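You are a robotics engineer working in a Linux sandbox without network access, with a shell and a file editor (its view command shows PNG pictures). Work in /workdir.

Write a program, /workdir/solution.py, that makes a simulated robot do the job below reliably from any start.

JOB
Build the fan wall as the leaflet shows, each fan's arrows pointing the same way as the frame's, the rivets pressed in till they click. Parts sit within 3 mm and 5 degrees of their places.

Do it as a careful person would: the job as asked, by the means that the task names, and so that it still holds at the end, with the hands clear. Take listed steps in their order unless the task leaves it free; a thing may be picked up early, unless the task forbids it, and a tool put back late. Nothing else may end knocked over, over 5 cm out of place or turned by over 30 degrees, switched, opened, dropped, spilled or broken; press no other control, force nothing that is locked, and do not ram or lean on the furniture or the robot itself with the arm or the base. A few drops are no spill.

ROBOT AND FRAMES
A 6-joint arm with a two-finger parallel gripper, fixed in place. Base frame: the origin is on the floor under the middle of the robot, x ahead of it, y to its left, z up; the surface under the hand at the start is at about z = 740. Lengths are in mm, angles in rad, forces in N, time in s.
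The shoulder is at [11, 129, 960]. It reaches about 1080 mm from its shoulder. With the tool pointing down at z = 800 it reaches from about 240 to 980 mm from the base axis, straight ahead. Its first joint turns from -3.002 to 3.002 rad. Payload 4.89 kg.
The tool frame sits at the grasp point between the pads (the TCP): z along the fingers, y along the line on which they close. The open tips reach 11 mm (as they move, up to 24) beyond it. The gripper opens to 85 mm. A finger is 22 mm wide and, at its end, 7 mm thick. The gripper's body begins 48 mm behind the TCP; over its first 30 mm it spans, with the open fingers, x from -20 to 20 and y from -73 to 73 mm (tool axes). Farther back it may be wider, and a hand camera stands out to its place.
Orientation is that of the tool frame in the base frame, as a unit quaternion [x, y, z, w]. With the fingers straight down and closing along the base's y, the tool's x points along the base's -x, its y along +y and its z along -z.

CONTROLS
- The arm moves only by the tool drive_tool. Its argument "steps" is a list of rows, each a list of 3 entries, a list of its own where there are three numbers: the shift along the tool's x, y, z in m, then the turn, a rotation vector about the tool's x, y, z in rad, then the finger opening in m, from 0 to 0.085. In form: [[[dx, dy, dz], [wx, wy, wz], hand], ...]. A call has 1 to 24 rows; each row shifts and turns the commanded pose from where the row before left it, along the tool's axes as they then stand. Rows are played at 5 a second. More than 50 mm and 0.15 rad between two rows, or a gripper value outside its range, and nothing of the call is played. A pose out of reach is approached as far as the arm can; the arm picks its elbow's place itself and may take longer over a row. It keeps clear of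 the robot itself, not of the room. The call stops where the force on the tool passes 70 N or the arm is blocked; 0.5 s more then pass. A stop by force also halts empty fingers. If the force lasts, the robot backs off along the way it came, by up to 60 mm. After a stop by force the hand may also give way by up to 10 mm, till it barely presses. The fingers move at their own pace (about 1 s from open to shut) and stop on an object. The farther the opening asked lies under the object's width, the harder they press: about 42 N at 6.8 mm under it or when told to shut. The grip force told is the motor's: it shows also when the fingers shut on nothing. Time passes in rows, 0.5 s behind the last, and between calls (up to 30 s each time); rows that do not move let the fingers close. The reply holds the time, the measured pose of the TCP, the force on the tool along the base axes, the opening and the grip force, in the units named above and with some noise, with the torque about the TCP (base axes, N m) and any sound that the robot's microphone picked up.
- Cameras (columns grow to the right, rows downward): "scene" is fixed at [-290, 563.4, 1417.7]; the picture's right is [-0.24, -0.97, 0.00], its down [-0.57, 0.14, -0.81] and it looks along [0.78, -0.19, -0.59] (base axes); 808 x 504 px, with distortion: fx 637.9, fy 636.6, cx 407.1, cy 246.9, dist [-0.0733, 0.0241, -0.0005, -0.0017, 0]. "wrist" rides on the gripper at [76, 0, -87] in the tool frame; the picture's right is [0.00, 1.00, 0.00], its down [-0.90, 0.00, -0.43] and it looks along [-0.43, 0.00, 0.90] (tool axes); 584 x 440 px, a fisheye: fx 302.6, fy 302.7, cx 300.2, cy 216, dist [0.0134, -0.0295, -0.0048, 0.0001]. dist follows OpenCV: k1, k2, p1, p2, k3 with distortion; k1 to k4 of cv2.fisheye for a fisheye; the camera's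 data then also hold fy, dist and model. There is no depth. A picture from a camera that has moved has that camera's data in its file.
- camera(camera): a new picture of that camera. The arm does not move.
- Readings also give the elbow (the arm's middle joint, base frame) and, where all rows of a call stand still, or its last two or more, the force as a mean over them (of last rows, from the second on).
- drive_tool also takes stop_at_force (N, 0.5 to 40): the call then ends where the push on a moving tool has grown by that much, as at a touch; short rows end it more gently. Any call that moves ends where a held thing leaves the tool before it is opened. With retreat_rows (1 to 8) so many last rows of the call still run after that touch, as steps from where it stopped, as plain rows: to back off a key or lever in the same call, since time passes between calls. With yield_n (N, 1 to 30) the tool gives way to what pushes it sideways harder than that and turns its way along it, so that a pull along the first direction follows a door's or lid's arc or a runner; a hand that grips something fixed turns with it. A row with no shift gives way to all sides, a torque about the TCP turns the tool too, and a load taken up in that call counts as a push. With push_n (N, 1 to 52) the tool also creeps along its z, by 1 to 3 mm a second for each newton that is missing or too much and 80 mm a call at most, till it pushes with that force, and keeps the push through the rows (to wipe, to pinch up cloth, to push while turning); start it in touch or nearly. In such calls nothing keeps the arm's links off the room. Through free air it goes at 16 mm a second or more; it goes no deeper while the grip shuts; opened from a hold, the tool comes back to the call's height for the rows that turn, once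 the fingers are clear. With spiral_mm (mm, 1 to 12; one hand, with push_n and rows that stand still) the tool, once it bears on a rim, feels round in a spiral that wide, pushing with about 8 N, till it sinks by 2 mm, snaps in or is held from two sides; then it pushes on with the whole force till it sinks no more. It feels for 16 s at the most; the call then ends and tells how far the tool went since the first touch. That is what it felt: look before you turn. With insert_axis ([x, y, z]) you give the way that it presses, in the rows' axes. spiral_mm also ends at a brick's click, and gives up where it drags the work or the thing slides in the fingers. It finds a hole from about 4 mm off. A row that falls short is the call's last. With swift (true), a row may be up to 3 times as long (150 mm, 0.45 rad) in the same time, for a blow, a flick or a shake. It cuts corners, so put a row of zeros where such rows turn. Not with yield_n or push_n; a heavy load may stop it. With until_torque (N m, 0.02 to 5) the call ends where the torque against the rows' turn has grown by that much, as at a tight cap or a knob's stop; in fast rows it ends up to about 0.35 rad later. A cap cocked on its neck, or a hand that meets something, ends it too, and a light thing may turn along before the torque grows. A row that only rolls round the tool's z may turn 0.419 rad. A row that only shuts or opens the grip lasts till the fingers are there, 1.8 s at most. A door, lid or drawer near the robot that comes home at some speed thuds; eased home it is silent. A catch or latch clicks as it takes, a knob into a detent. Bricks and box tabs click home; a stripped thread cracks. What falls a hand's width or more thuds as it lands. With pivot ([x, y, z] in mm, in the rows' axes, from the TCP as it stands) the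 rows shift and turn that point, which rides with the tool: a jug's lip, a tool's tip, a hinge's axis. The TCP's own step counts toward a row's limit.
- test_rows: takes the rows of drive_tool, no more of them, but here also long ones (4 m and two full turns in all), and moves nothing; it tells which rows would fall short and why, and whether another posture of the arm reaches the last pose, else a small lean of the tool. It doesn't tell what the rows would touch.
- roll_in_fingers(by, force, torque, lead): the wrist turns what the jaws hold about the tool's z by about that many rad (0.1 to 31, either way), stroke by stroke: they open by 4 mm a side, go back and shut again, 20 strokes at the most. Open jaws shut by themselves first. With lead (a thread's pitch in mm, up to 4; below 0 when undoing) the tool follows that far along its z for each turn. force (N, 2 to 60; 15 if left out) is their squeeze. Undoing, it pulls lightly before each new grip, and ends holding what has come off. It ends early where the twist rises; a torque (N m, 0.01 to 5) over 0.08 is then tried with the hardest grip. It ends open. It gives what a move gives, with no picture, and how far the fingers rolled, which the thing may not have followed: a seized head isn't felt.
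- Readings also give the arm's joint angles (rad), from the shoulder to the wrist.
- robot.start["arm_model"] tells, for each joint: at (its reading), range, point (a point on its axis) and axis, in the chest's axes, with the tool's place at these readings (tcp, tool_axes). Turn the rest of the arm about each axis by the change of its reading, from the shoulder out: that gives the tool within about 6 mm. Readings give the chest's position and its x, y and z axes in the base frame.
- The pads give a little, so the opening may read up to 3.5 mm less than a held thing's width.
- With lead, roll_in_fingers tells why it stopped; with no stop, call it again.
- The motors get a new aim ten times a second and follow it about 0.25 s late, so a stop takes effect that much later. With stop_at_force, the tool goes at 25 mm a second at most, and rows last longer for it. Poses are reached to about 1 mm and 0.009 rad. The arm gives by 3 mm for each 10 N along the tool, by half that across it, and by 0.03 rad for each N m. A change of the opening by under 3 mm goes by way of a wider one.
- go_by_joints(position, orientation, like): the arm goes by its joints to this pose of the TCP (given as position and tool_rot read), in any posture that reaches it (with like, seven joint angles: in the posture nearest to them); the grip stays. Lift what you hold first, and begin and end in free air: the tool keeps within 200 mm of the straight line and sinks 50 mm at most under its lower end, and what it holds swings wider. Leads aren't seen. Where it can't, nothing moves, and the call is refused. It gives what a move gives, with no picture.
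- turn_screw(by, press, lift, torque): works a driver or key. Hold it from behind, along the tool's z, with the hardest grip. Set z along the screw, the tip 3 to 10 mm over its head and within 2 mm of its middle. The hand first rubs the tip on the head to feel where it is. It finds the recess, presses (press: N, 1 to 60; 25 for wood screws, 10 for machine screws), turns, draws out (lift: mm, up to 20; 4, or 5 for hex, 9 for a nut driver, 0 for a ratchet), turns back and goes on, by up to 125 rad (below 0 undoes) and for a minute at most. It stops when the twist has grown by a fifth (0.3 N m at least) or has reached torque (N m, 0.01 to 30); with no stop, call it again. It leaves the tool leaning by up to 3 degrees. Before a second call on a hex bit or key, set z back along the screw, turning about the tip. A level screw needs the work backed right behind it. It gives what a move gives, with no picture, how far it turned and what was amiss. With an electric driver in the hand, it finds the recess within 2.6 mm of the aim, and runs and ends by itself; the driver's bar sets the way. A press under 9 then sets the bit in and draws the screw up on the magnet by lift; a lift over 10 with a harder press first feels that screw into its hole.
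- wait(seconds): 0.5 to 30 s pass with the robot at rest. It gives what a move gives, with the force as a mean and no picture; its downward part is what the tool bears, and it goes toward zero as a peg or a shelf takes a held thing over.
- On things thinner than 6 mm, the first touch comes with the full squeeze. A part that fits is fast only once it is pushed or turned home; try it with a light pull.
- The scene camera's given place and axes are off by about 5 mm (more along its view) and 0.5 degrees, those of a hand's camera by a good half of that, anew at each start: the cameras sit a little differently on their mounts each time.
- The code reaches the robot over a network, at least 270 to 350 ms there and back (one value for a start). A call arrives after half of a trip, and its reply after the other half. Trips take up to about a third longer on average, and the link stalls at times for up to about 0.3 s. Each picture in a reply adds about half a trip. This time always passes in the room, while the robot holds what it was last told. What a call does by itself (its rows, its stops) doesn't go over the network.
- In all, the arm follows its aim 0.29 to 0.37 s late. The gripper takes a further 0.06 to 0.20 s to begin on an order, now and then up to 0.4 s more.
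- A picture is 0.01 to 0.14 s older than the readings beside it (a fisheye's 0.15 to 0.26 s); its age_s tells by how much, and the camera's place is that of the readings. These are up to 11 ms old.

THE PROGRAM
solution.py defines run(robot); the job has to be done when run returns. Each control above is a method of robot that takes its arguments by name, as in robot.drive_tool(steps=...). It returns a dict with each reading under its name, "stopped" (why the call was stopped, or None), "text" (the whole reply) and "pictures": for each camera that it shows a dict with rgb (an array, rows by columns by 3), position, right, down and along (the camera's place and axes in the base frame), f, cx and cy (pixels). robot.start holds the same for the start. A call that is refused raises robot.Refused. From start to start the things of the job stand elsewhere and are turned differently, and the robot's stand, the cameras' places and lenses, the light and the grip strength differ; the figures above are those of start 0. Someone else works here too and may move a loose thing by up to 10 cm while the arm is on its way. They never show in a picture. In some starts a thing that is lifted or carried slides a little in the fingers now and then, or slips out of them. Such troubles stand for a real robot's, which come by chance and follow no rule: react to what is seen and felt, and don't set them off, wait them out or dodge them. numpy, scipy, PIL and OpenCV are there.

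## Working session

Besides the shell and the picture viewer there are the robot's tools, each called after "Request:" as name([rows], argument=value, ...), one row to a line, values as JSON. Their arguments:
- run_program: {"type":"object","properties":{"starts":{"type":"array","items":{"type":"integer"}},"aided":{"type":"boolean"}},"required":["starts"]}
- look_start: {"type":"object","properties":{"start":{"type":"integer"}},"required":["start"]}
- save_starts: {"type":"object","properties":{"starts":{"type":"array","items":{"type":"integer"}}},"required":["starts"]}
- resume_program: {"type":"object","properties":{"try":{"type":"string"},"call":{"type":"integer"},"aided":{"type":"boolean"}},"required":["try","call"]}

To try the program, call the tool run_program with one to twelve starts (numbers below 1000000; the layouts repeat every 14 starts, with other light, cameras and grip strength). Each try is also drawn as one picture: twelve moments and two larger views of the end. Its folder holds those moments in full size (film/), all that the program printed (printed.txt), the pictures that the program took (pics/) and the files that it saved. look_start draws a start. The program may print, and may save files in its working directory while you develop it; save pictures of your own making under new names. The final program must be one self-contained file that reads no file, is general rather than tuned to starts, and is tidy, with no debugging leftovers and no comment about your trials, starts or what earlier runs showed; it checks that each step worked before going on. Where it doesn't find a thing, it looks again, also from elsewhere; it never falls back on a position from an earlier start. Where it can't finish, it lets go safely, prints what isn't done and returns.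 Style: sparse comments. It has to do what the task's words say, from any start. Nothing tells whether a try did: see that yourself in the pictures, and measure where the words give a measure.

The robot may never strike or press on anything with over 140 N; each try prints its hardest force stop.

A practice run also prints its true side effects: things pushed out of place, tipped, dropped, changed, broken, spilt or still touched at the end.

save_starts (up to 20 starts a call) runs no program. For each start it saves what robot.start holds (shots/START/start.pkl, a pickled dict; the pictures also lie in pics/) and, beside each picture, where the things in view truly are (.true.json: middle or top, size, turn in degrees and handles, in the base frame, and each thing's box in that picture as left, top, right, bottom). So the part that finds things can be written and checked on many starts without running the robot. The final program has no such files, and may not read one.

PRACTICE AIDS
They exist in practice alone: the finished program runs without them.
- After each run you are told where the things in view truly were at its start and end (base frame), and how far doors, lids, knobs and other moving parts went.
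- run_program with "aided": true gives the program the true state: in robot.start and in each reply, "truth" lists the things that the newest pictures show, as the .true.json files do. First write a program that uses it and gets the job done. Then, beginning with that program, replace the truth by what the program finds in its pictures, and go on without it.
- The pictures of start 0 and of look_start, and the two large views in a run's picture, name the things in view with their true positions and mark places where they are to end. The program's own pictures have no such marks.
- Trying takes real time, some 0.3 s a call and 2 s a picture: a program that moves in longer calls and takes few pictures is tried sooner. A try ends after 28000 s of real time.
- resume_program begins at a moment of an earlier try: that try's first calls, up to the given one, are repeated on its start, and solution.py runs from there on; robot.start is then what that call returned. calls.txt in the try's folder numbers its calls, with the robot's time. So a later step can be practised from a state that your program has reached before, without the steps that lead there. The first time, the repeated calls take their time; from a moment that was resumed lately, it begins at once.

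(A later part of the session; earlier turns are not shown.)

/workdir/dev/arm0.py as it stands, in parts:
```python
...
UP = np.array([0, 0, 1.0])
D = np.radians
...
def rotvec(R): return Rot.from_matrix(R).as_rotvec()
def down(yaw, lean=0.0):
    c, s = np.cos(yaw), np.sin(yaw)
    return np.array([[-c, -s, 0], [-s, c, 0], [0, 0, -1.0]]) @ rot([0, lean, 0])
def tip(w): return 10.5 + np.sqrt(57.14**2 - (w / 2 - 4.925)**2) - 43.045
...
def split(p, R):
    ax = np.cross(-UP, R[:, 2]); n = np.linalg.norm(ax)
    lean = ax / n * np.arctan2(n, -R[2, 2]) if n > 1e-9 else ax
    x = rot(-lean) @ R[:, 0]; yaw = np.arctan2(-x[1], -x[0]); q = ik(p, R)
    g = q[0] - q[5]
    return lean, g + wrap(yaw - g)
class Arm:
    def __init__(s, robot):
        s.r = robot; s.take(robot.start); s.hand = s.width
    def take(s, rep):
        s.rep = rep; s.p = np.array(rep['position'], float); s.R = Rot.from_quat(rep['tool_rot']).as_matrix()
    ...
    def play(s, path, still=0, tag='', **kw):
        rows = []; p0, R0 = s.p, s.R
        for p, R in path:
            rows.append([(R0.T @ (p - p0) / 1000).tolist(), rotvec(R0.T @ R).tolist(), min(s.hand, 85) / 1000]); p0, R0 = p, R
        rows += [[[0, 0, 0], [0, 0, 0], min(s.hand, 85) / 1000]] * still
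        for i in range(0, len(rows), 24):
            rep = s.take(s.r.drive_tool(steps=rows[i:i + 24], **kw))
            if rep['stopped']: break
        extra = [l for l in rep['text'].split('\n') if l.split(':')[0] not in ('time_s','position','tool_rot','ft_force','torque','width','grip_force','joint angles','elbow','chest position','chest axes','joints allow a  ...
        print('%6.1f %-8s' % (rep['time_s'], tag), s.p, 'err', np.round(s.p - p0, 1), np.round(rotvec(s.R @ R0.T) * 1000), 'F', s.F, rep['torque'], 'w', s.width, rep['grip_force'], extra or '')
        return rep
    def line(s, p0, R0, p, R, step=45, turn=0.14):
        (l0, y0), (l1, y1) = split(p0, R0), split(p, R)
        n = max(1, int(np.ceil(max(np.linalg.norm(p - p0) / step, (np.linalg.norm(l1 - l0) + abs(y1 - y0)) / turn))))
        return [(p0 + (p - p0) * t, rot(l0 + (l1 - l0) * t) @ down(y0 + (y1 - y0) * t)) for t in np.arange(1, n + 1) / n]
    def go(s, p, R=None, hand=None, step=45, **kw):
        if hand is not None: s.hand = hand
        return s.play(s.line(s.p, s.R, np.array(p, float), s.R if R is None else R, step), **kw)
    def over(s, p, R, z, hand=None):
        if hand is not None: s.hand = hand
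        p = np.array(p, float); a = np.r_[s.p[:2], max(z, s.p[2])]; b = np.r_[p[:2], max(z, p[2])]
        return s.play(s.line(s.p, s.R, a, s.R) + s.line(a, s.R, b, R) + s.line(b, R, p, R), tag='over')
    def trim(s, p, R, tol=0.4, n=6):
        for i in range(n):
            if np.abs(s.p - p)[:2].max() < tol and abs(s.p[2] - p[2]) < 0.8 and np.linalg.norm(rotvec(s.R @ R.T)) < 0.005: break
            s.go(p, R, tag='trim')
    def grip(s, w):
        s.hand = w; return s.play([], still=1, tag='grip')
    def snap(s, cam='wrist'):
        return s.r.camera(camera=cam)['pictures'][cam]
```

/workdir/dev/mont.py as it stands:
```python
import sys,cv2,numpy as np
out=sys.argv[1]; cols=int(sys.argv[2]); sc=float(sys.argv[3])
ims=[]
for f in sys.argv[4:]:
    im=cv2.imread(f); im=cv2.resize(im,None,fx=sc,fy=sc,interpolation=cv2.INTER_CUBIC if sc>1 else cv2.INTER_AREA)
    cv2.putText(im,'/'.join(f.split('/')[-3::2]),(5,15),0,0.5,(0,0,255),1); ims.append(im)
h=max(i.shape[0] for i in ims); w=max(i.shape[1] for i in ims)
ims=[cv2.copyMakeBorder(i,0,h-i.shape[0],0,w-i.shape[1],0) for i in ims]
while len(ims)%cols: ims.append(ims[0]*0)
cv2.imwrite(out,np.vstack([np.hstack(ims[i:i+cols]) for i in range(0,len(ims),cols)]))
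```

View /workdir/v/a.png

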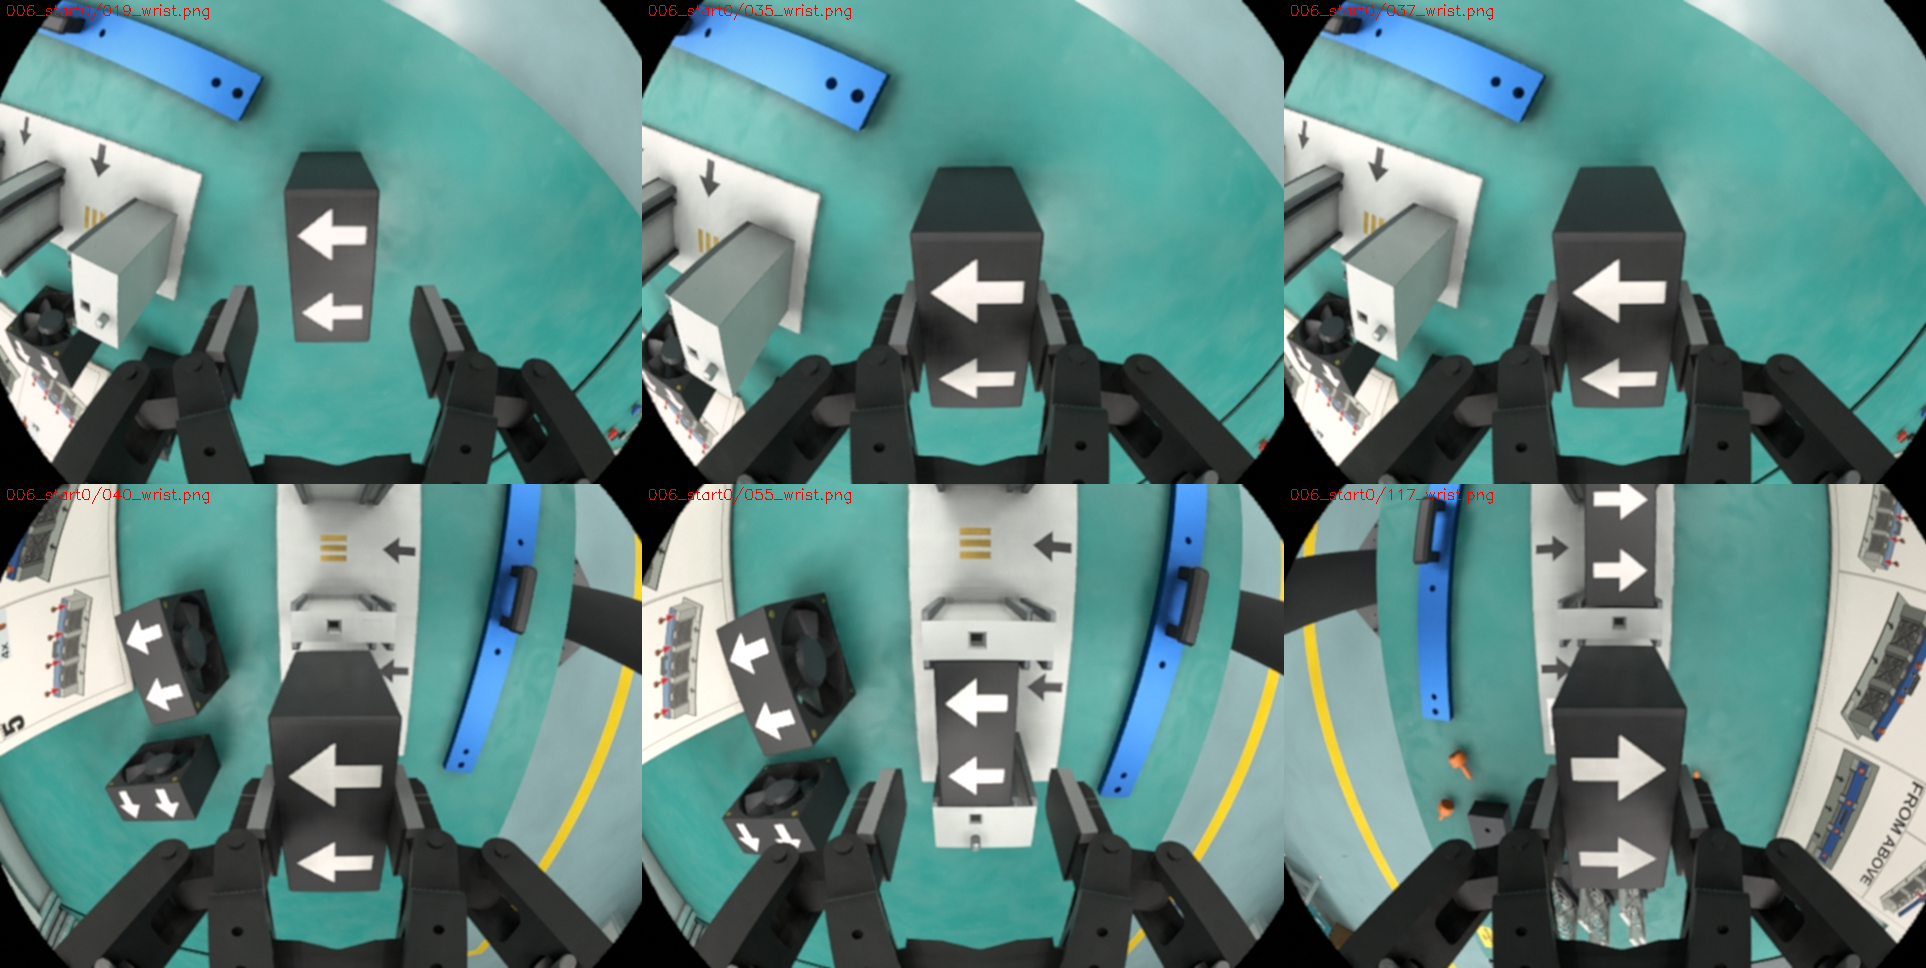

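View /workdir/v/b.png

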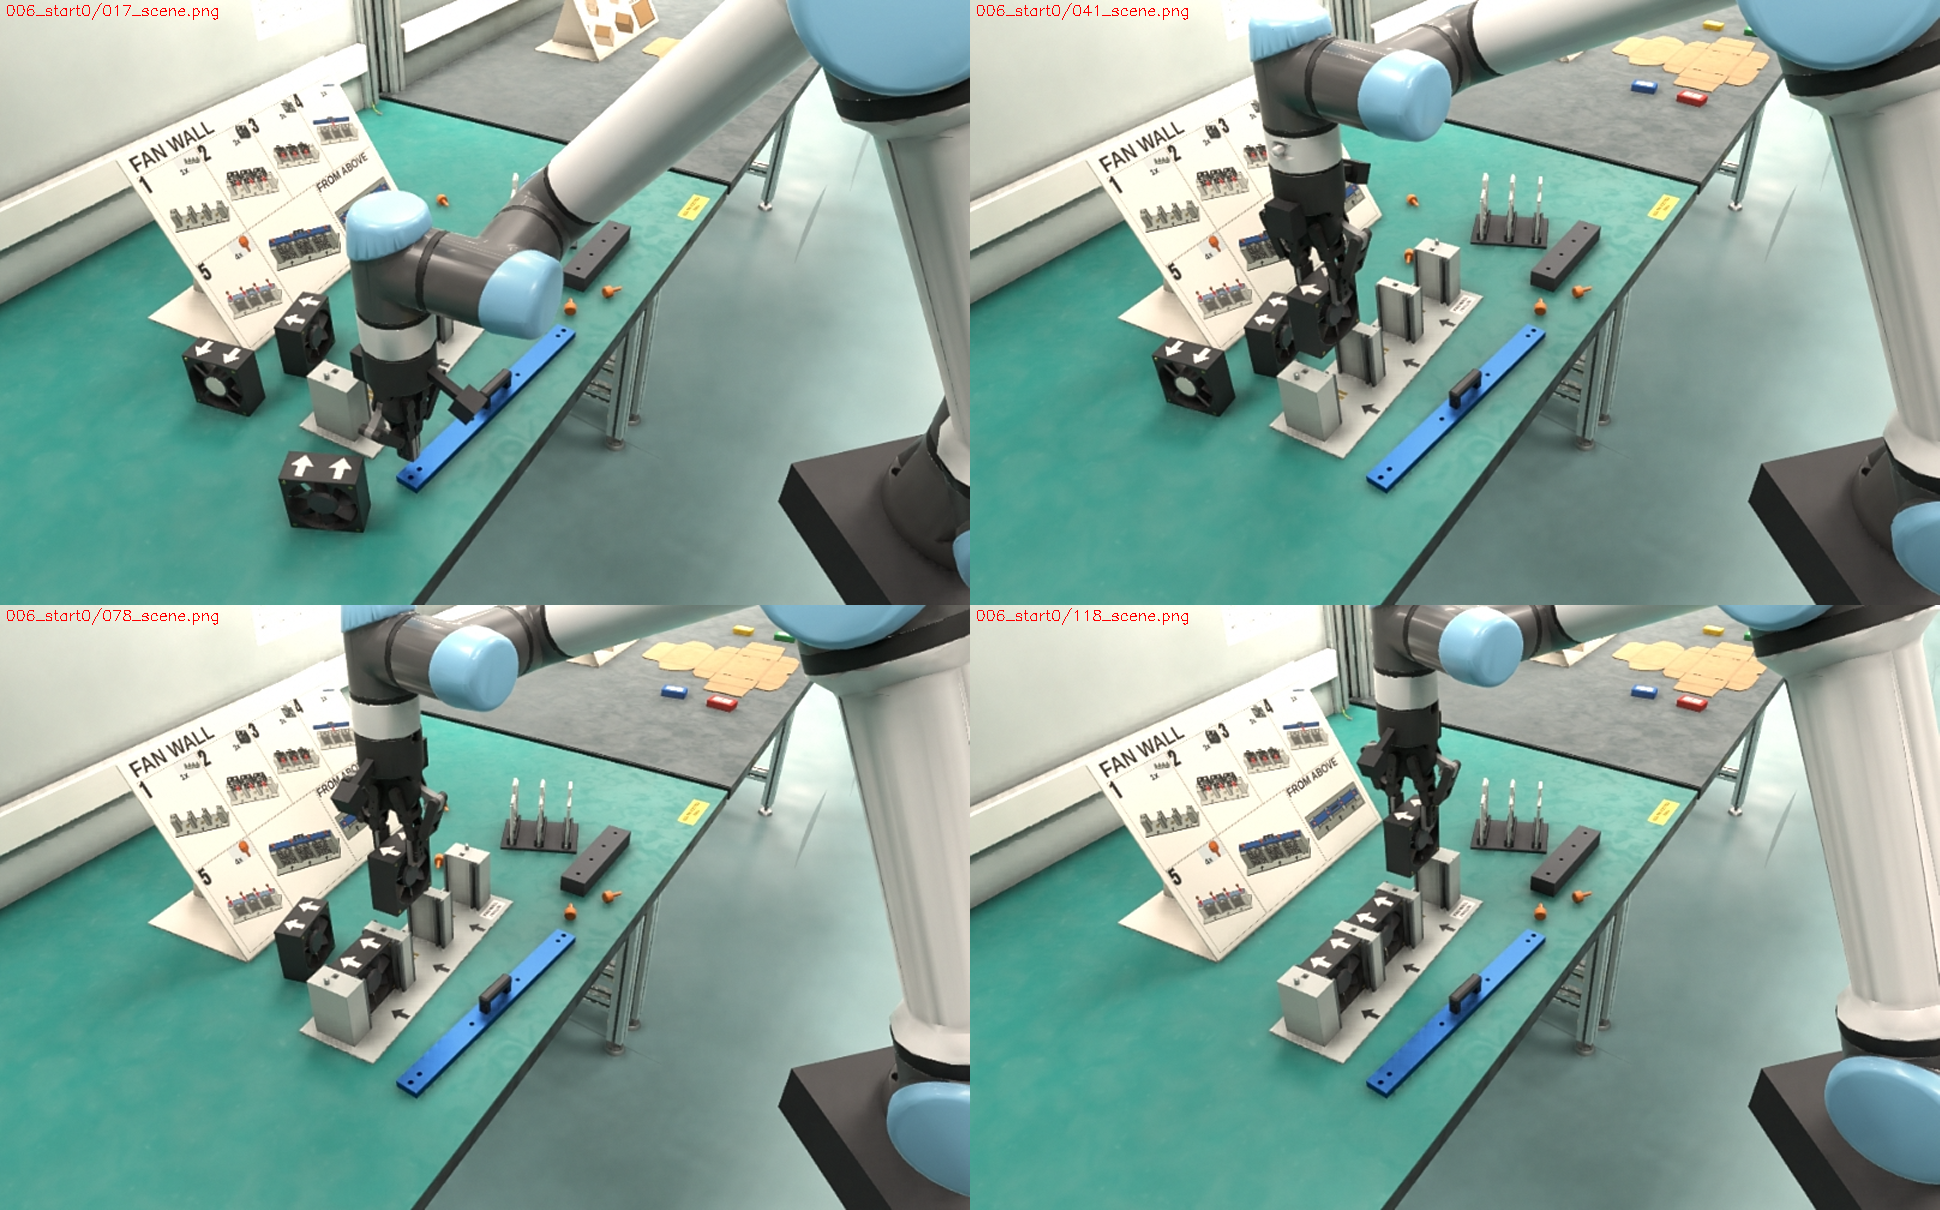

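```bash
cd /workdir; python3 - <<'EOF'
s=open('dev/arm0.py').read()
s=s.replace("s.hand = s.width\n","s.hand = s.width; s.cp, s.cR = s.p, s.R\n")
s=s.replace("rows = []; p0, R0 = s.p, s.R","rows = []; p0, R0 = s.cp, s.cR")
s=s.replace("        extra = [l","""        if rep['stopped'] and path and 'push_n' not in kw:
            d = p0 - s.cp; d /= np.linalg.norm(d); s.cp = s.cp + d * ((s.p - s.cp) @ d)
        elif 'push_n' in kw: s.cp = s.p
        else: s.cp, s.cR = p0, R0
        extra = [l""")
s=s.replace("s.line(s.p, s.R, np.array(p, float), s.R if R is None else R, step)","s.line(s.cp, s.cR, np.array(p, float), s.cR if R is None else R, step)")
s=s.replace("a = np.r_[s.p[:2], max(z, s.p[2])]","a = np.r_[s.cp[:2], max(z, s.cp[2])]").replace("s.line(s.p, s.R, a, s.R) + s.line(a, s.R, b, R)","s.line(s.cp, s.cR, a, s.cR) + s.line(a, s.cR, b, R)")
s=s.replace("""            if np.abs(s.p - p)[:2].max() < tol and abs(s.p[2] - p[2]) < 0.8 and np.linalg.norm(rotvec(s.R @ R.T)) < 0.005: break
            s.go(p, R, tag='trim')""","""            if np.linalg.norm((s.p - p)[:2]) < tol and abs(s.p[2] - p[2]) < 0.7: break
            s.go(s.cp + 0.7 * (p - s.p), R, tag='trim')
        print('   trimmed', np.round(s.p - p, 1))""").replace("tol=0.4, n=6","tol=0.55, n=5")
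open('dev/arm0.py','w').write(s)
EOF
cat dev/arm0.py > solution.py; cat >> solution.py <<'EOF'

def run(robot):
    a = Arm(robot)
    fy = D(-41.69); ex = np.array([np.cos(fy), np.sin(fy), 0]); ey = np.cross(UP, ex); o = np.array([498.33, 481.47, 0])
    gy = D(-21); gx = np.array([np.cos(gy), np.sin(gy), 0]); gn = np.cross(UP, gx)
    for k, bay in zip((1, 0, -1), (-98, 0, 98)):
        c = np.array([766, 228, 0]) - 0.8 * gx + gn * (45 * k + 0.5)
        R0 = down(gy); R1 = down(fy)
        p0 = c + UP * (843 - 14 + tip(5)); p1 = o + bay * ex - 14.5 * ey + UP * (841 - 14 + tip(5))
        a.over(p0 + 30 * UP, R0, 920, hand=25); a.snap()
        a.go(p0, R0, stop_at_force=8); a.trim(p0, R0)
        a.grip(0); off = a.R.T @ (c - a.p * [1, 1, 0]); print('off', off); a.snap()
        p1 = p1 - R1 @ [off[0], 0, 0]
        a.go(a.cp + 30 * UP, step=10); a.snap()
        a.over(p1 + 100 * UP, R1, 970); a.snap(); a.snap('scene')
        a.go(p1 + 84 * UP, R1); a.trim(p1 + 84 * UP, R1)
        r = a.go(a.cp - 14 * UP, R1, step=2, stop_at_force=5, tag='enter')
        if r['stopped']:
            a.snap()
            a.play([], still=4, push_n=10, spiral_mm=3, tag='spiral')
        a.go(a.cp * [1, 1, 0] + (p1[2] - 3) * UP, R1, step=5, stop_at_force=15, tag='seat')
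        a.grip(18); a.go(a.cp + 40 * UP); a.snap()
    ry = D(-49.65); c = np.array([388.6, 398.5, 0]); R0 = down(ry); R1 = down(fy)
    p0 = c + UP * (776 - 20 + tip(14)); p1 = o + 12 * ey + UP * (825 + 36 - 20 + tip(14))
    a.over(p0 + 40 * UP, R0, 920, hand=40); a.snap()
    a.go(p0, R0, stop_at_force=8); a.trim(p0, R0)
    a.grip(0); off = a.R.T @ (c - a.p * [1, 1, 0]); print('off', off); a.snap()
    p1 = p1 - R1 @ [off[0], 0, 0]
    a.go(a.cp + 30 * UP, step=10); a.snap()
    a.over(p1 + 30 * UP, R1, 920); a.snap(); a.snap('scene')
    a.go(p1 + 12 * UP, R1); a.trim(p1 + 12 * UP, R1)
    r = a.go(a.cp - 15 * UP, R1, step=1.5, stop_at_force=6, tag='enter'); a.snap(); a.snap('scene')
    a.grip(24); a.go(a.cp + 60 * UP); a.snap()
    a.over(o + UP * 900, down(fy + D(90)), 900, hand=85); a.snap()
EOF
```

```text
(no output)
```

Request:
resume_program(try="006_start0", call=110, aided=true)

```text
start 0: the program ran to its end; ended at 314 s after 101 calls; force stops 0; side effects: none; picture: runs/007_start0/film.png
truly, at the start (base frame, mm): fan frame middle [498.0, 481.0, 787.0], turned -42.0 degrees; bay fan middle [258.0, 613.0, 780.0], turned -109.0 degrees; finger guard middle [750.0, 186.0, 794.0], turned -21.0 degrees; bay fan middle [470.0, 725.0, 780.0], turned 57.0 degrees; finger guard middle [766.0, 228.0, 794.0], turned -21.0 degrees; bay fan middle [531.0, 622.0, 780.0], turned -30.0 degrees; finger guard middle [782.0, 270.0, 794.0], turned -21.0 degrees; top rail middle [389.0, 399.0, 758.0], turned -50.0 degrees; push rivet middle [549.0, 247.0, 748.0], turned -109.0 degrees; push rivet middle [569.0, 174.0, 748.0], turned -168.0 degrees; push rivet middle [717.0, 411.0, 748.0], turned 71.0 degrees; push rivet middle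 [893.0, 369.0, 748.0], turned 105.0 degrees; rivet holder middle [661.0, 166.0, 753.0], turned -45.0 degrees; guard rack middle [766.0, 228.0, 749.0], turned -21.0 degrees
truly, at the end (base frame, mm): fan frame middle [499.0, 481.0, 787.0], turned -42.0 degrees; bay fan middle [433.0, 556.0, 784.0], turned -41.0 degrees; finger guard middle [575.0, 428.0, 827.0], turned 2.0 degrees; bay fan middle [506.0, 491.0, 784.0], turned -42.0 degrees; finger guard middle [489.0, 470.0, 792.0], turned -42.0 degrees; bay fan middle [579.0, 425.0, 784.0], turned -42.0 degrees; finger guard middle [416.0, 535.0, 792.0], turned -42.0 degrees; top rail middle [509.0, 493.0, 850.0], turned -43.0 degrees; push rivet middle [549.0, 247.0, 748.0], turned -109.0 degrees; push rivet middle [569.0, 174.0, 748.0], turned -168.0 degrees; push rivet middle [717.0, 411.0, 748.0], turned 71.0 degrees; push rivet middle [893.0, 369.0, 748.0], turned 105.0 degrees; leaflet middle [769.0, 640.0, 873.0], turned -41.0 degrees; rivet holder middle [661.0, 166.0, 753.0], turned -45.0 degrees; guard rack middle [766.0, 228.0, 749.0], turned -21.0 degrees
 [0.02, 0.03, -0.03] w 17.9 0.0 ['mean force: [0.1, -0.05, -0.04]']
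 279.9          [560.7 402.9 971.2] err [-1.  -1.1 -0.3] [  1.  -3. -24.] F [-0.4  0.   0.5] [-0.05, -0.03, 0.0] w 17.9 0.1 
 283.6 over     [387.1 400.1 819.5] err [-1.5  1.6 -1.1] [  2.   4. -25.] F [-0.6  0.3 -0.1] [0.02, 0.0, 0.02] w 39.9 0.0 
 286.7          [388.3 400.  778.3] err [-0.3  1.5 -2.3] [  3.   3. -25.] F [0.1 0.4 0. ] [-0.01, 0.01, 0.03] w 39.9 0.1 
 287.8 trim     [389.2 398.5 780.9] err [ 0.4  1.1 -1.2] [  3.   3. -25.] F [-0.1  0.6 -0.8] [-0.01, -0.01, -0.02] w 39.9 0.1 
 288.9 trim     [388.  398.8 780.8] err [-0.4  1.4 -1.1] [  3.   3. -25.] F [-0.7  0.2 -0.6] [0.0, 0.01, 0.02] w 39.9 0.2 
 290.1 trim     [388.  398.8 780.8] err [-0.8  1.6 -0.9] [  3.   3. -25.] F [ 0.1  0.2 -0.8] [0.01, 0.01, 0.01] w 39.9 0.2 
 291.2 trim     [389.3 399.7 780.7] err [ 0.1  2.7 -0.9] [  3.   3. -25.] F [0.5 0.1 0.7] [0.0, 0.03, 0.01] w 39.9 0.1 
 292.4 trim     [388.2 398.9 781. ] err [-0.5  2.7 -0.5] [  3.   3. -25.] F [-0.7 -0.7 -0.5] [0.05, -0.01, -0.02] w 39.9 0.1 
   trimmed [-0.4  0.4  0.4]
 294.3 grip     [388.1 398.9 781. ] err [-0.6  2.7 -0.5] [  3.   3. -22.] F [0.3 0.1 0.1] [-0.02, -0.06, 0.07] w 13.9 41.8 ['mean force: [-0.21, -0.14, 0.12]']
off [-0.62568693  0.13604448 -0.00278553]
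 296.3          [387.8 398.8 811.5] err [-0.9  2.6  0. ] [  3.   3. -25.] F [ 0.5 -0.8 -2. ] [0.03, -0.01, 0.0] w 13.9 41.9 
 299.4 over     [507.6 489.5 895.9] err [ 1.8 -1.3  0.3] [  2.  -5. -26.] F [-0.4  0.3 -2.2] [0.0, -0.02, 0.0] w 13.9 41.5 
 301.6          [507.  489.2 877.3] err [ 1.2 -1.6 -0.3] [  1.  -3. -26.] F [-0.4 -0.7 -3. ] [-0.04, -0.02, 0.0] w 13.9 42.3 
 302.7 trim     [506.3 490.7 877.9] err [ 1.3 -1.3  0.2] [  1.  -3. -26.] F [ 1.1  0.2 -0.8] [-0.01, 0.02, 0.01] w 13.9 41.9 
   trimmed [ 0.5 -0.1  0.3]
 304.7 enter    [507.2 491.9 875.2] err [ 2.2 -0.1 12.5] [  3.  -3. -26.] F [ 0.  -1.3 -1.2] [0.21, 0.24, 0.05] w 13.9 41.9 ["stopped in row 6: the force on the tool changed by as much as was asked; the commanded pose now lies on the row's line, as far along as the tool got"]
 307.0 grip     [507.2 492.1 875.5] err [2.2 0.1 0.3] [  1.  -3. -26.] F [ 0.1 -0.4 -0.6] [0.0, -0.04, -0.01] w 23.9 0.1 ['mean force: [0.09, 0.19, -0.62]']
 308.4          [506.7 490.8 932.6] err [ 1.7 -1.2 -2.6] [  1.  -3. -26.] F [ 0.   0.4 -0.5] [-0.01, -0.01, -0.02] w 23.9 0.1 
 313.4 over     [500.8 481.4 899.9] err [ 2.5 -0.1 -0.1] [  0.   0. -24.] F [0.1 0.3 0.4] [0.02, -0.02, 0.03] w 85.3 0.0
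```

```bash
cd /workdir; ls runs; grep -v ' trim ' runs/007*/printed.txt | cut -c1-230 
```

```text
002_start1
003_start0
004_start0
005_start0
006_start0
007_start0
 158.7 over     [782.9 270.6 881.5] err [ 1.3 -0.2 -2. ] [-0. -2. -6.] F [ 0.2  0.7 -0.8] [-0.02, 0.02, -0.01] w 24.9 0.1 
 161.4          [782.2 271.  850.5] err [ 0.6  0.2 -3. ] [-0. -2. -6.] F [ 0.3  0.5 -0.1] [0.0, 0.0, 0.01] w 24.9 0.1 
   trimmed [0.5 0.4 0.4]
 168.8 grip     [782.1 271.1 853.8] err [ 1.2 -0.7 -1.4] [-1. -4.  3.] F [-1.2 -0.1  0.2] [0.02, -0.01, 0.01] w 4.8 38.9 ['mean force: [-0.15, -0.14, 0.16]']
off [ 0.38635007 -0.50599843 -0.00188511]
 170.8          [780.7 272.5 884.4] err [-0.2  0.7 -0.8] [-0. -2.  3.] F [ 0.4  0.  -0.1] [0.01, 0.03, 0.01] w 4.8 39.0 
 175.1 over     [415.6 535.5 951. ] err [-0.2 -0.1 -0.5] [ 1.  4. -1.] F [ 0.  -0.4  1.2] [0.03, 0.02, 0.0] w 4.8 39.0 
 177.3          [415.9 535.2 934.3] err [ 0.1 -0.4 -1.2] [ 3.  3. -3.] F [ 0.   0.6 -0.2] [0.0, -0.02, 0.0] w 4.8 38.8 
   trimmed [ 0.2  0.5 -0.3]
 185.3 enter    [415.8 535.1 921.6] err [ 1.  -0.7 -1. ] [ 1.  4. -3.] F [ 0.   0.  -0.4] [0.02, 0.0, -0.03] w 4.8 39.3 
 189.2 seat     [415.8 535.7 851.5] err [ 1.  -0.1  3. ] [ 3. -3. -3.] F [-3.1  2.  10.7] [-0.02, -0.03, -0.04] w 4.8 38.9 
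 191.4 grip     [415.7 535.6 851.6] err [ 0.9 -0.2  3.1] [ 2. -5. -3.] F [-0.5  0.   0.6] [0.0, 0.01, 0.02] w 18.0 0.0 ['mean force: [-0.08, 0.33, 0.36]']
 192.6          [415.8 534.2 890.3] err [ 1.  -1.6  1.8] [ 3. -3. -3.] F [ 0.1 -0.3  0. ] [0.03, 0.02, 0.02] w 18.0 0.1 
 197.4 over     [765.4 227.5 886. ] err [-0.  -1.3  2.5] [-0. -2. -6.] F [-0.3  0.1  0. ] [0.0, -0.06, 0.0] w 25.0 0.0 
 200.9          [765.5 227.4 856.5] err [ 0.1 -1.4  3. ] [-0. -2. -6.] F [-0.2  0.4 -0.3] [-0.02, 0.01, 0.0] w 25.0 0.0 
   trimmed [ 0.8  0.8 -0.9]
 208.4 grip     [766.1 229.6 852.6] err [ 1.3 -0.9  0.3] [-0. -2.  5.] F [-1.2  0.2  0.2] [-0.02, 0.0, 0.01] w 4.7 39.3 ['mean force: [-0.08, -0.06, -0.05]']
off [ 3.24769011e-01 -1.02806104e+00 -1.00858677e-03]
 210.6          [765.5 229.6 882.6] err [ 0.7 -0.9  0.3] [-1. -4.  5.] F [-0.6 -0.2 -0.5] [0.0, 0.02, -0.02] w 4.7 39.4 
 214.6 over     [489.9 469.2 953.1] err [ 1.  -1.2  1.6] [-3. -3.  2.] F [ 0.1 -0.3  0.4] [0.0, -0.01, 0.04] w 4.7 39.4 
 216.8          [489.9 468.1 936.1] err [ 1.  -2.3  0.6] [-3. -3.  2.] F [-0.3  0.2  0.2] [-0.01, 0.01, 0.03] w 4.7 39.5 
   trimmed [0.1 0.2 0.8]
 225.0 enter    [489.  471.2 921.8] err [ 0.8 -0.   0.5] [-3. -3.  2.] F [-0.7 -0.1 -0.3] [-0.05, 0.02, 0.0] w 4.7 39.5 
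 228.9 seat     [489.  471.3 850.6] err [0.8 0.1 2.1] [-4.  1.  2.] F [-5.2 -3.9  4.4] [-0.1, 0.12, -0.07] w 4.7 38.9 
 230.9 grip     [488.9 471.2 850.7] err [ 0.7 -0.   2.2] [-3. -3.  0.] F [ 0.2  0.  -0.3] [-0.02, 0.0, 0.02] w 18.0 0.0 ['mean force: [-0.01, 0.07, 0.07]']
 232.1          [489.  468.5 888.9] err [ 0.8 -2.7  0.4] [-1. -2.  0.] F [-0.6  0.5  0.4] [-0.04, -0.01, 0.0] w 18.0 0.0 
 236.6 over     [751.1 186.4 883.8] err [ 1.8 -0.3  0.3] [ 3. -5. -6.] F [-0.2 -0.7 -1. ] [0.0, -0.01, -0.03] w 24.9 0.1 
 240.1          [750.3 185.5 854.3] err [ 1.  -1.2  0.8] [ 3. -5. -6.] F [0.  0.3 0. ] [0.03, -0.01, -0.01] w 24.9 0.0 
   trimmed [ 0.3 -0.1 -0.5]
 242.9 grip     [749.6 186.4 853.2] err [ 1.  -1.2  0.2] [ 1. -4. -4.] F [0.5 0.6 0.9] [0.0, 0.03, 0.01] w 4.8 39.1 ['mean force: [0.28, -0.03, -0.1]']
off [ 0.3981467   0.2127642  -0.00084399]
 245.0          [749.4 187.  883.7] err [ 0.8 -0.6  0.7] [ 2. -2. -4.] F [-0.3  0.7 -0.6] [-0.01, -0.02, 0.0] w 4.8 39.2 
 248.5 over     [562.6 406.  952.3] err [0.4 0.8 0.8] [ 2. -1.  0.] F [ 0.1 -0.8  0.4] [0.03, -0.02, -0.02] w 4.8 38.8 
 250.8          [563.  404.8 937.4] err [ 0.8 -0.4  1.9] [-1. -2. -3.] F [1.  1.5 3.6] [-0.04, -0.05, -0.03] w 4.8 38.6 
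   trimmed [-0.1  0.5  1.3]
 257.9 enter    [562.5 405.4 936. ] err [ 1.1  0.2 20.2] [ -2. -10.   0.] F [-0.3  0.2  1.2] [-0.01, -0.01, -0.01] w 4.8 38.9 ["stopped in row 3: the force on the tool changed by as much as was asked; the commanded pose now lies o
 275.9 spiral   [561.7 404.  932.6] err [ 0.3 -1.2 -3.4] [  6.  -0. -33.] F [-0.9  2.4  7.5] [0.11, -0.07, 0.04] w 4.8 39.3 ['mean force: [-1.11, 1.06, 7.68]', 'the tool went since the first touch: [-0.4, -1.5, -3.4]']
 277.5 seat     [561.1 403.4 931.5] err [-0.6 -0.6 83. ] [ -2. -10. -24.] F [-0.1 -0.6  0.1] [0.0, 0.02, 0.01] w 4.8 39.0 ["stopped in row 4: the force on the tool changed by as much as was asked; the commanded pose now lies on th
 278.8 grip     [560.9 402.9 931.5] err [-0.8 -1.1  0. ] [  1.  -3. -24.] F [-0.9  0.5  0.3] [0.02, 0.03, -0.03] w 17.9 0.0 ['mean force: [0.1, -0.05, -0.04]']
 279.9          [560.7 402.9 971.2] err [-1.  -1.1 -0.3] [  1.  -3. -24.] F [-0.4  0.   0.5] [-0.05, -0.03, 0.0] w 17.9 0.1 
 283.6 over     [387.1 400.1 819.5] err [-1.5  1.6 -1.1] [  2.   4. -25.] F [-0.6  0.3 -0.1] [0.02, 0.0, 0.02] w 39.9 0.0 
 286.7          [388.3 400.  778.3] err [-0.3  1.5 -2.3] [  3.   3. -25.] F [0.1 0.4 0. ] [-0.01, 0.01, 0.03] w 39.9 0.1 
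   trimmed [-0.4  0.4  0.4]
 294.3 grip     [388.1 398.9 781. ] err [-0.6  2.7 -0.5] [  3.   3. -22.] F [0.3 0.1 0.1] [-0.02, -0.06, 0.07] w 13.9 41.8 ['mean force: [-0.21, -0.14, 0.12]']
off [-0.62568693  0.13604448 -0.00278553]
 296.3          [387.8 398.8 811.5] err [-0.9  2.6  0. ] [  3.   3. -25.] F [ 0.5 -0.8 -2. ] [0.03, -0.01, 0.0] w 13.9 41.9 
 299.4 over     [507.6 489.5 895.9] err [ 1.8 -1.3  0.3] [  2.  -5. -26.] F [-0.4  0.3 -2.2] [0.0, -0.02, 0.0] w 13.9 41.5 
 301.6          [507.  489.2 877.3] err [ 1.2 -1.6 -0.3] [  1.  -3. -26.] F [-0.4 -0.7 -3. ] [-0.04, -0.02, 0.0] w 13.9 42.3 
   trimmed [ 0.5 -0.1  0.3]
 304.7 enter    [507.2 491.9 875.2] err [ 2.2 -0.1 12.5] [  3.  -3. -26.] F [ 0.  -1.3 -1.2] [0.21, 0.24, 0.05] w 13.9 41.9 ["stopped in row 6: the force on the tool changed by as much as was asked; the commanded pose now lies on 
 307.0 grip     [507.2 492.1 875.5] err [2.2 0.1 0.3] [  1.  -3. -26.] F [ 0.1 -0.4 -0.6] [0.0, -0.04, -0.01] w 23.9 0.1 ['mean force: [0.09, 0.19, -0.62]']
 308.4          [506.7 490.8 932.6] err [ 1.7 -1.2 -2.6] [  1.  -3. -26.] F [ 0.   0.4 -0.5] [-0.01, -0.01, -0.02] w 23.9 0.1 
 313.4 over     [500.8 481.4 899.9] err [ 2.5 -0.1 -0.1] [  0.   0. -24.] F [0.1 0.3 0.4] [0.02, -0.02, 0.03] w 85.3 0.0 
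```

```bash
cd /workdir; ls runs/007_start0/pics/*.png | tr '\n' ' '; P=(runs/007_start0/pics/*wrist.png); echo ${#P[@]}; python3 dev/mont.py v/a.png 3 1.1 ${P[@]: -17:9} ; python3 dev/mont.py v/b.png 3 1.1 ${P[@]: -8:6}
```

```text
runs/007_start0/pics/137_wrist.png runs/007_start0/pics/146_wrist.png runs/007_start0/pics/148_wrist.png runs/007_start0/pics/151_wrist.png runs/007_start0/pics/152_scene.png runs/007_start0/pics/164_wrist.png runs/007_start0/pics/167_wrist.png runs/007_start0/pics/176_wrist.png runs/007_start0/pics/178_wrist.png runs/007_start0/pics/180_wrist.png runs/007_start0/pics/181_scene.png runs/007_start0/pics/193_wrist.png runs/007_start0/pics/195_wrist.png runs/007_start0/pics/200_wrist.png runs/007_start0/pics/202_wrist.png runs/007_start0/pics/204_wrist.png runs/007_start0/pics/205_scene.png runs/007_start0/pics/213_wrist.png runs/007_start0/pics/219_wrist.png runs/007_start0/pics/221_wrist.png runs/007_start0/pics/230_wrist.png runs/007_start0/pics/232_wrist.png runs/007_start0/pics/234_wrist.png runs/007_start0/pics/235_scene.png runs/007_start0/pics/239_wrist.png runs/007_start0/pics/240_scene.png runs/007_start0/pics/243_wrist.png runs/007_start0/pics/245_wrist.png 23
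```

View /workdir/v/a.png

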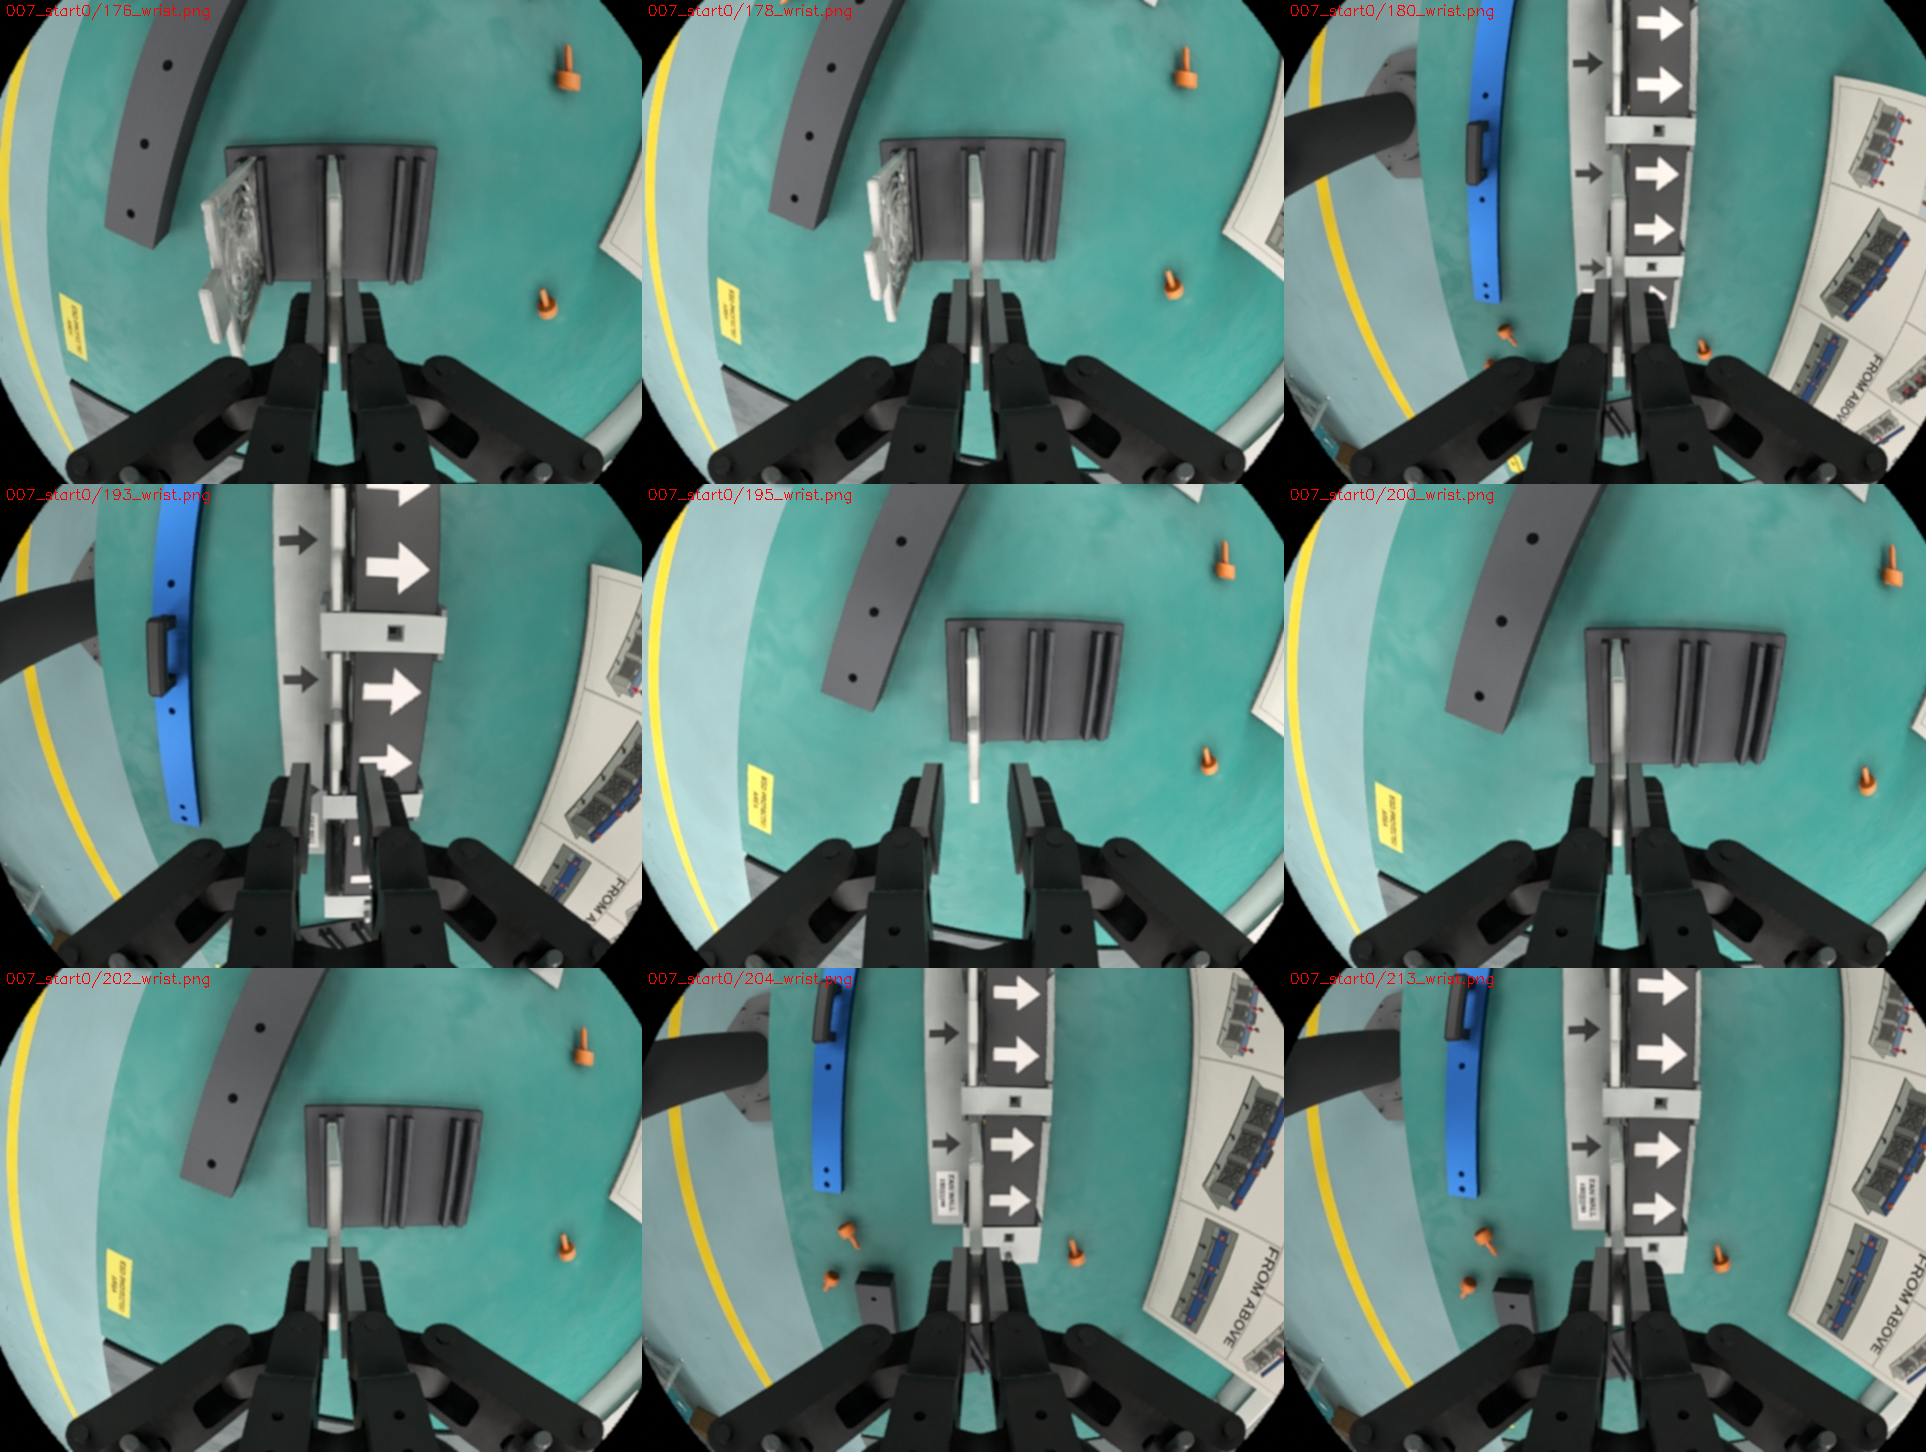

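View /workdir/v/b.png

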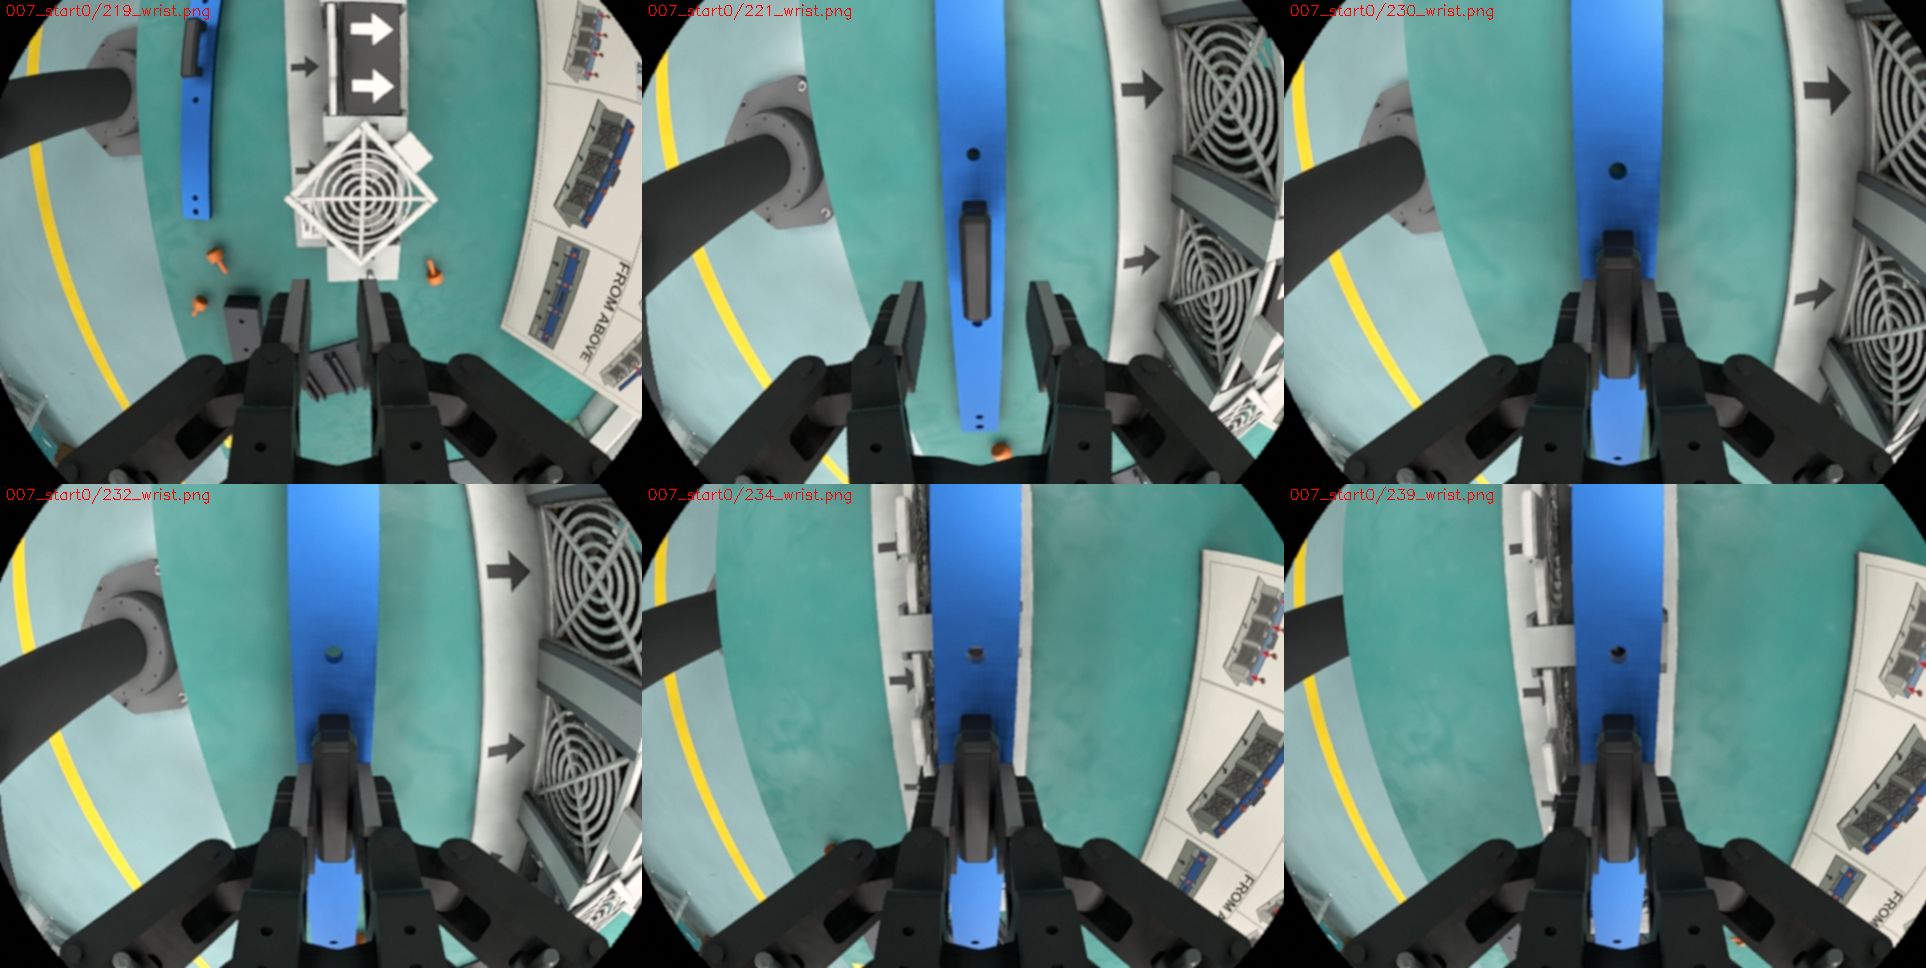

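```bash
cd /workdir; cat > dev/crop.py <<'EOF'
import sys,cv2,numpy as np
out=sys.argv[1]; cols=int(sys.argv[2]); sc=float(sys.argv[3]); x0,y0,x1,y1=map(int,sys.argv[4].split(','))
ims=[]
for f in sys.argv[5:]:
    im=cv2.resize(cv2.imread(f)[y0:y1,x0:x1],None,fx=sc,fy=sc,interpolation=cv2.INTER_CUBIC)
    for y in range((y0//20+1)*20,y1,20):
        v=int((y-y0+.5)*sc); cv2.line(im,(0,v),(12,v),(0,0,255)); cv2.putText(im,str(y),(14,v+4),0,0.4,(0,0,255))
    cv2.putText(im,f.split('/')[-1][:3],(5,15),0,0.5,(0,255,255),1); ims.append(im)
while len(ims)%cols: ims.append(ims[0]*0)
cv2.imwrite(out,np.vstack([np.hstack(ims[i:i+cols]) for i in range(0,len(ims),cols)]))
EOF
R=runs/007_start0/pics; python3 dev/crop.py v/a.png 7 4.5 272,125,332,345 $R/{176,178,180,200,202,204,213}_wrist.png
```

```text
(no output)
```

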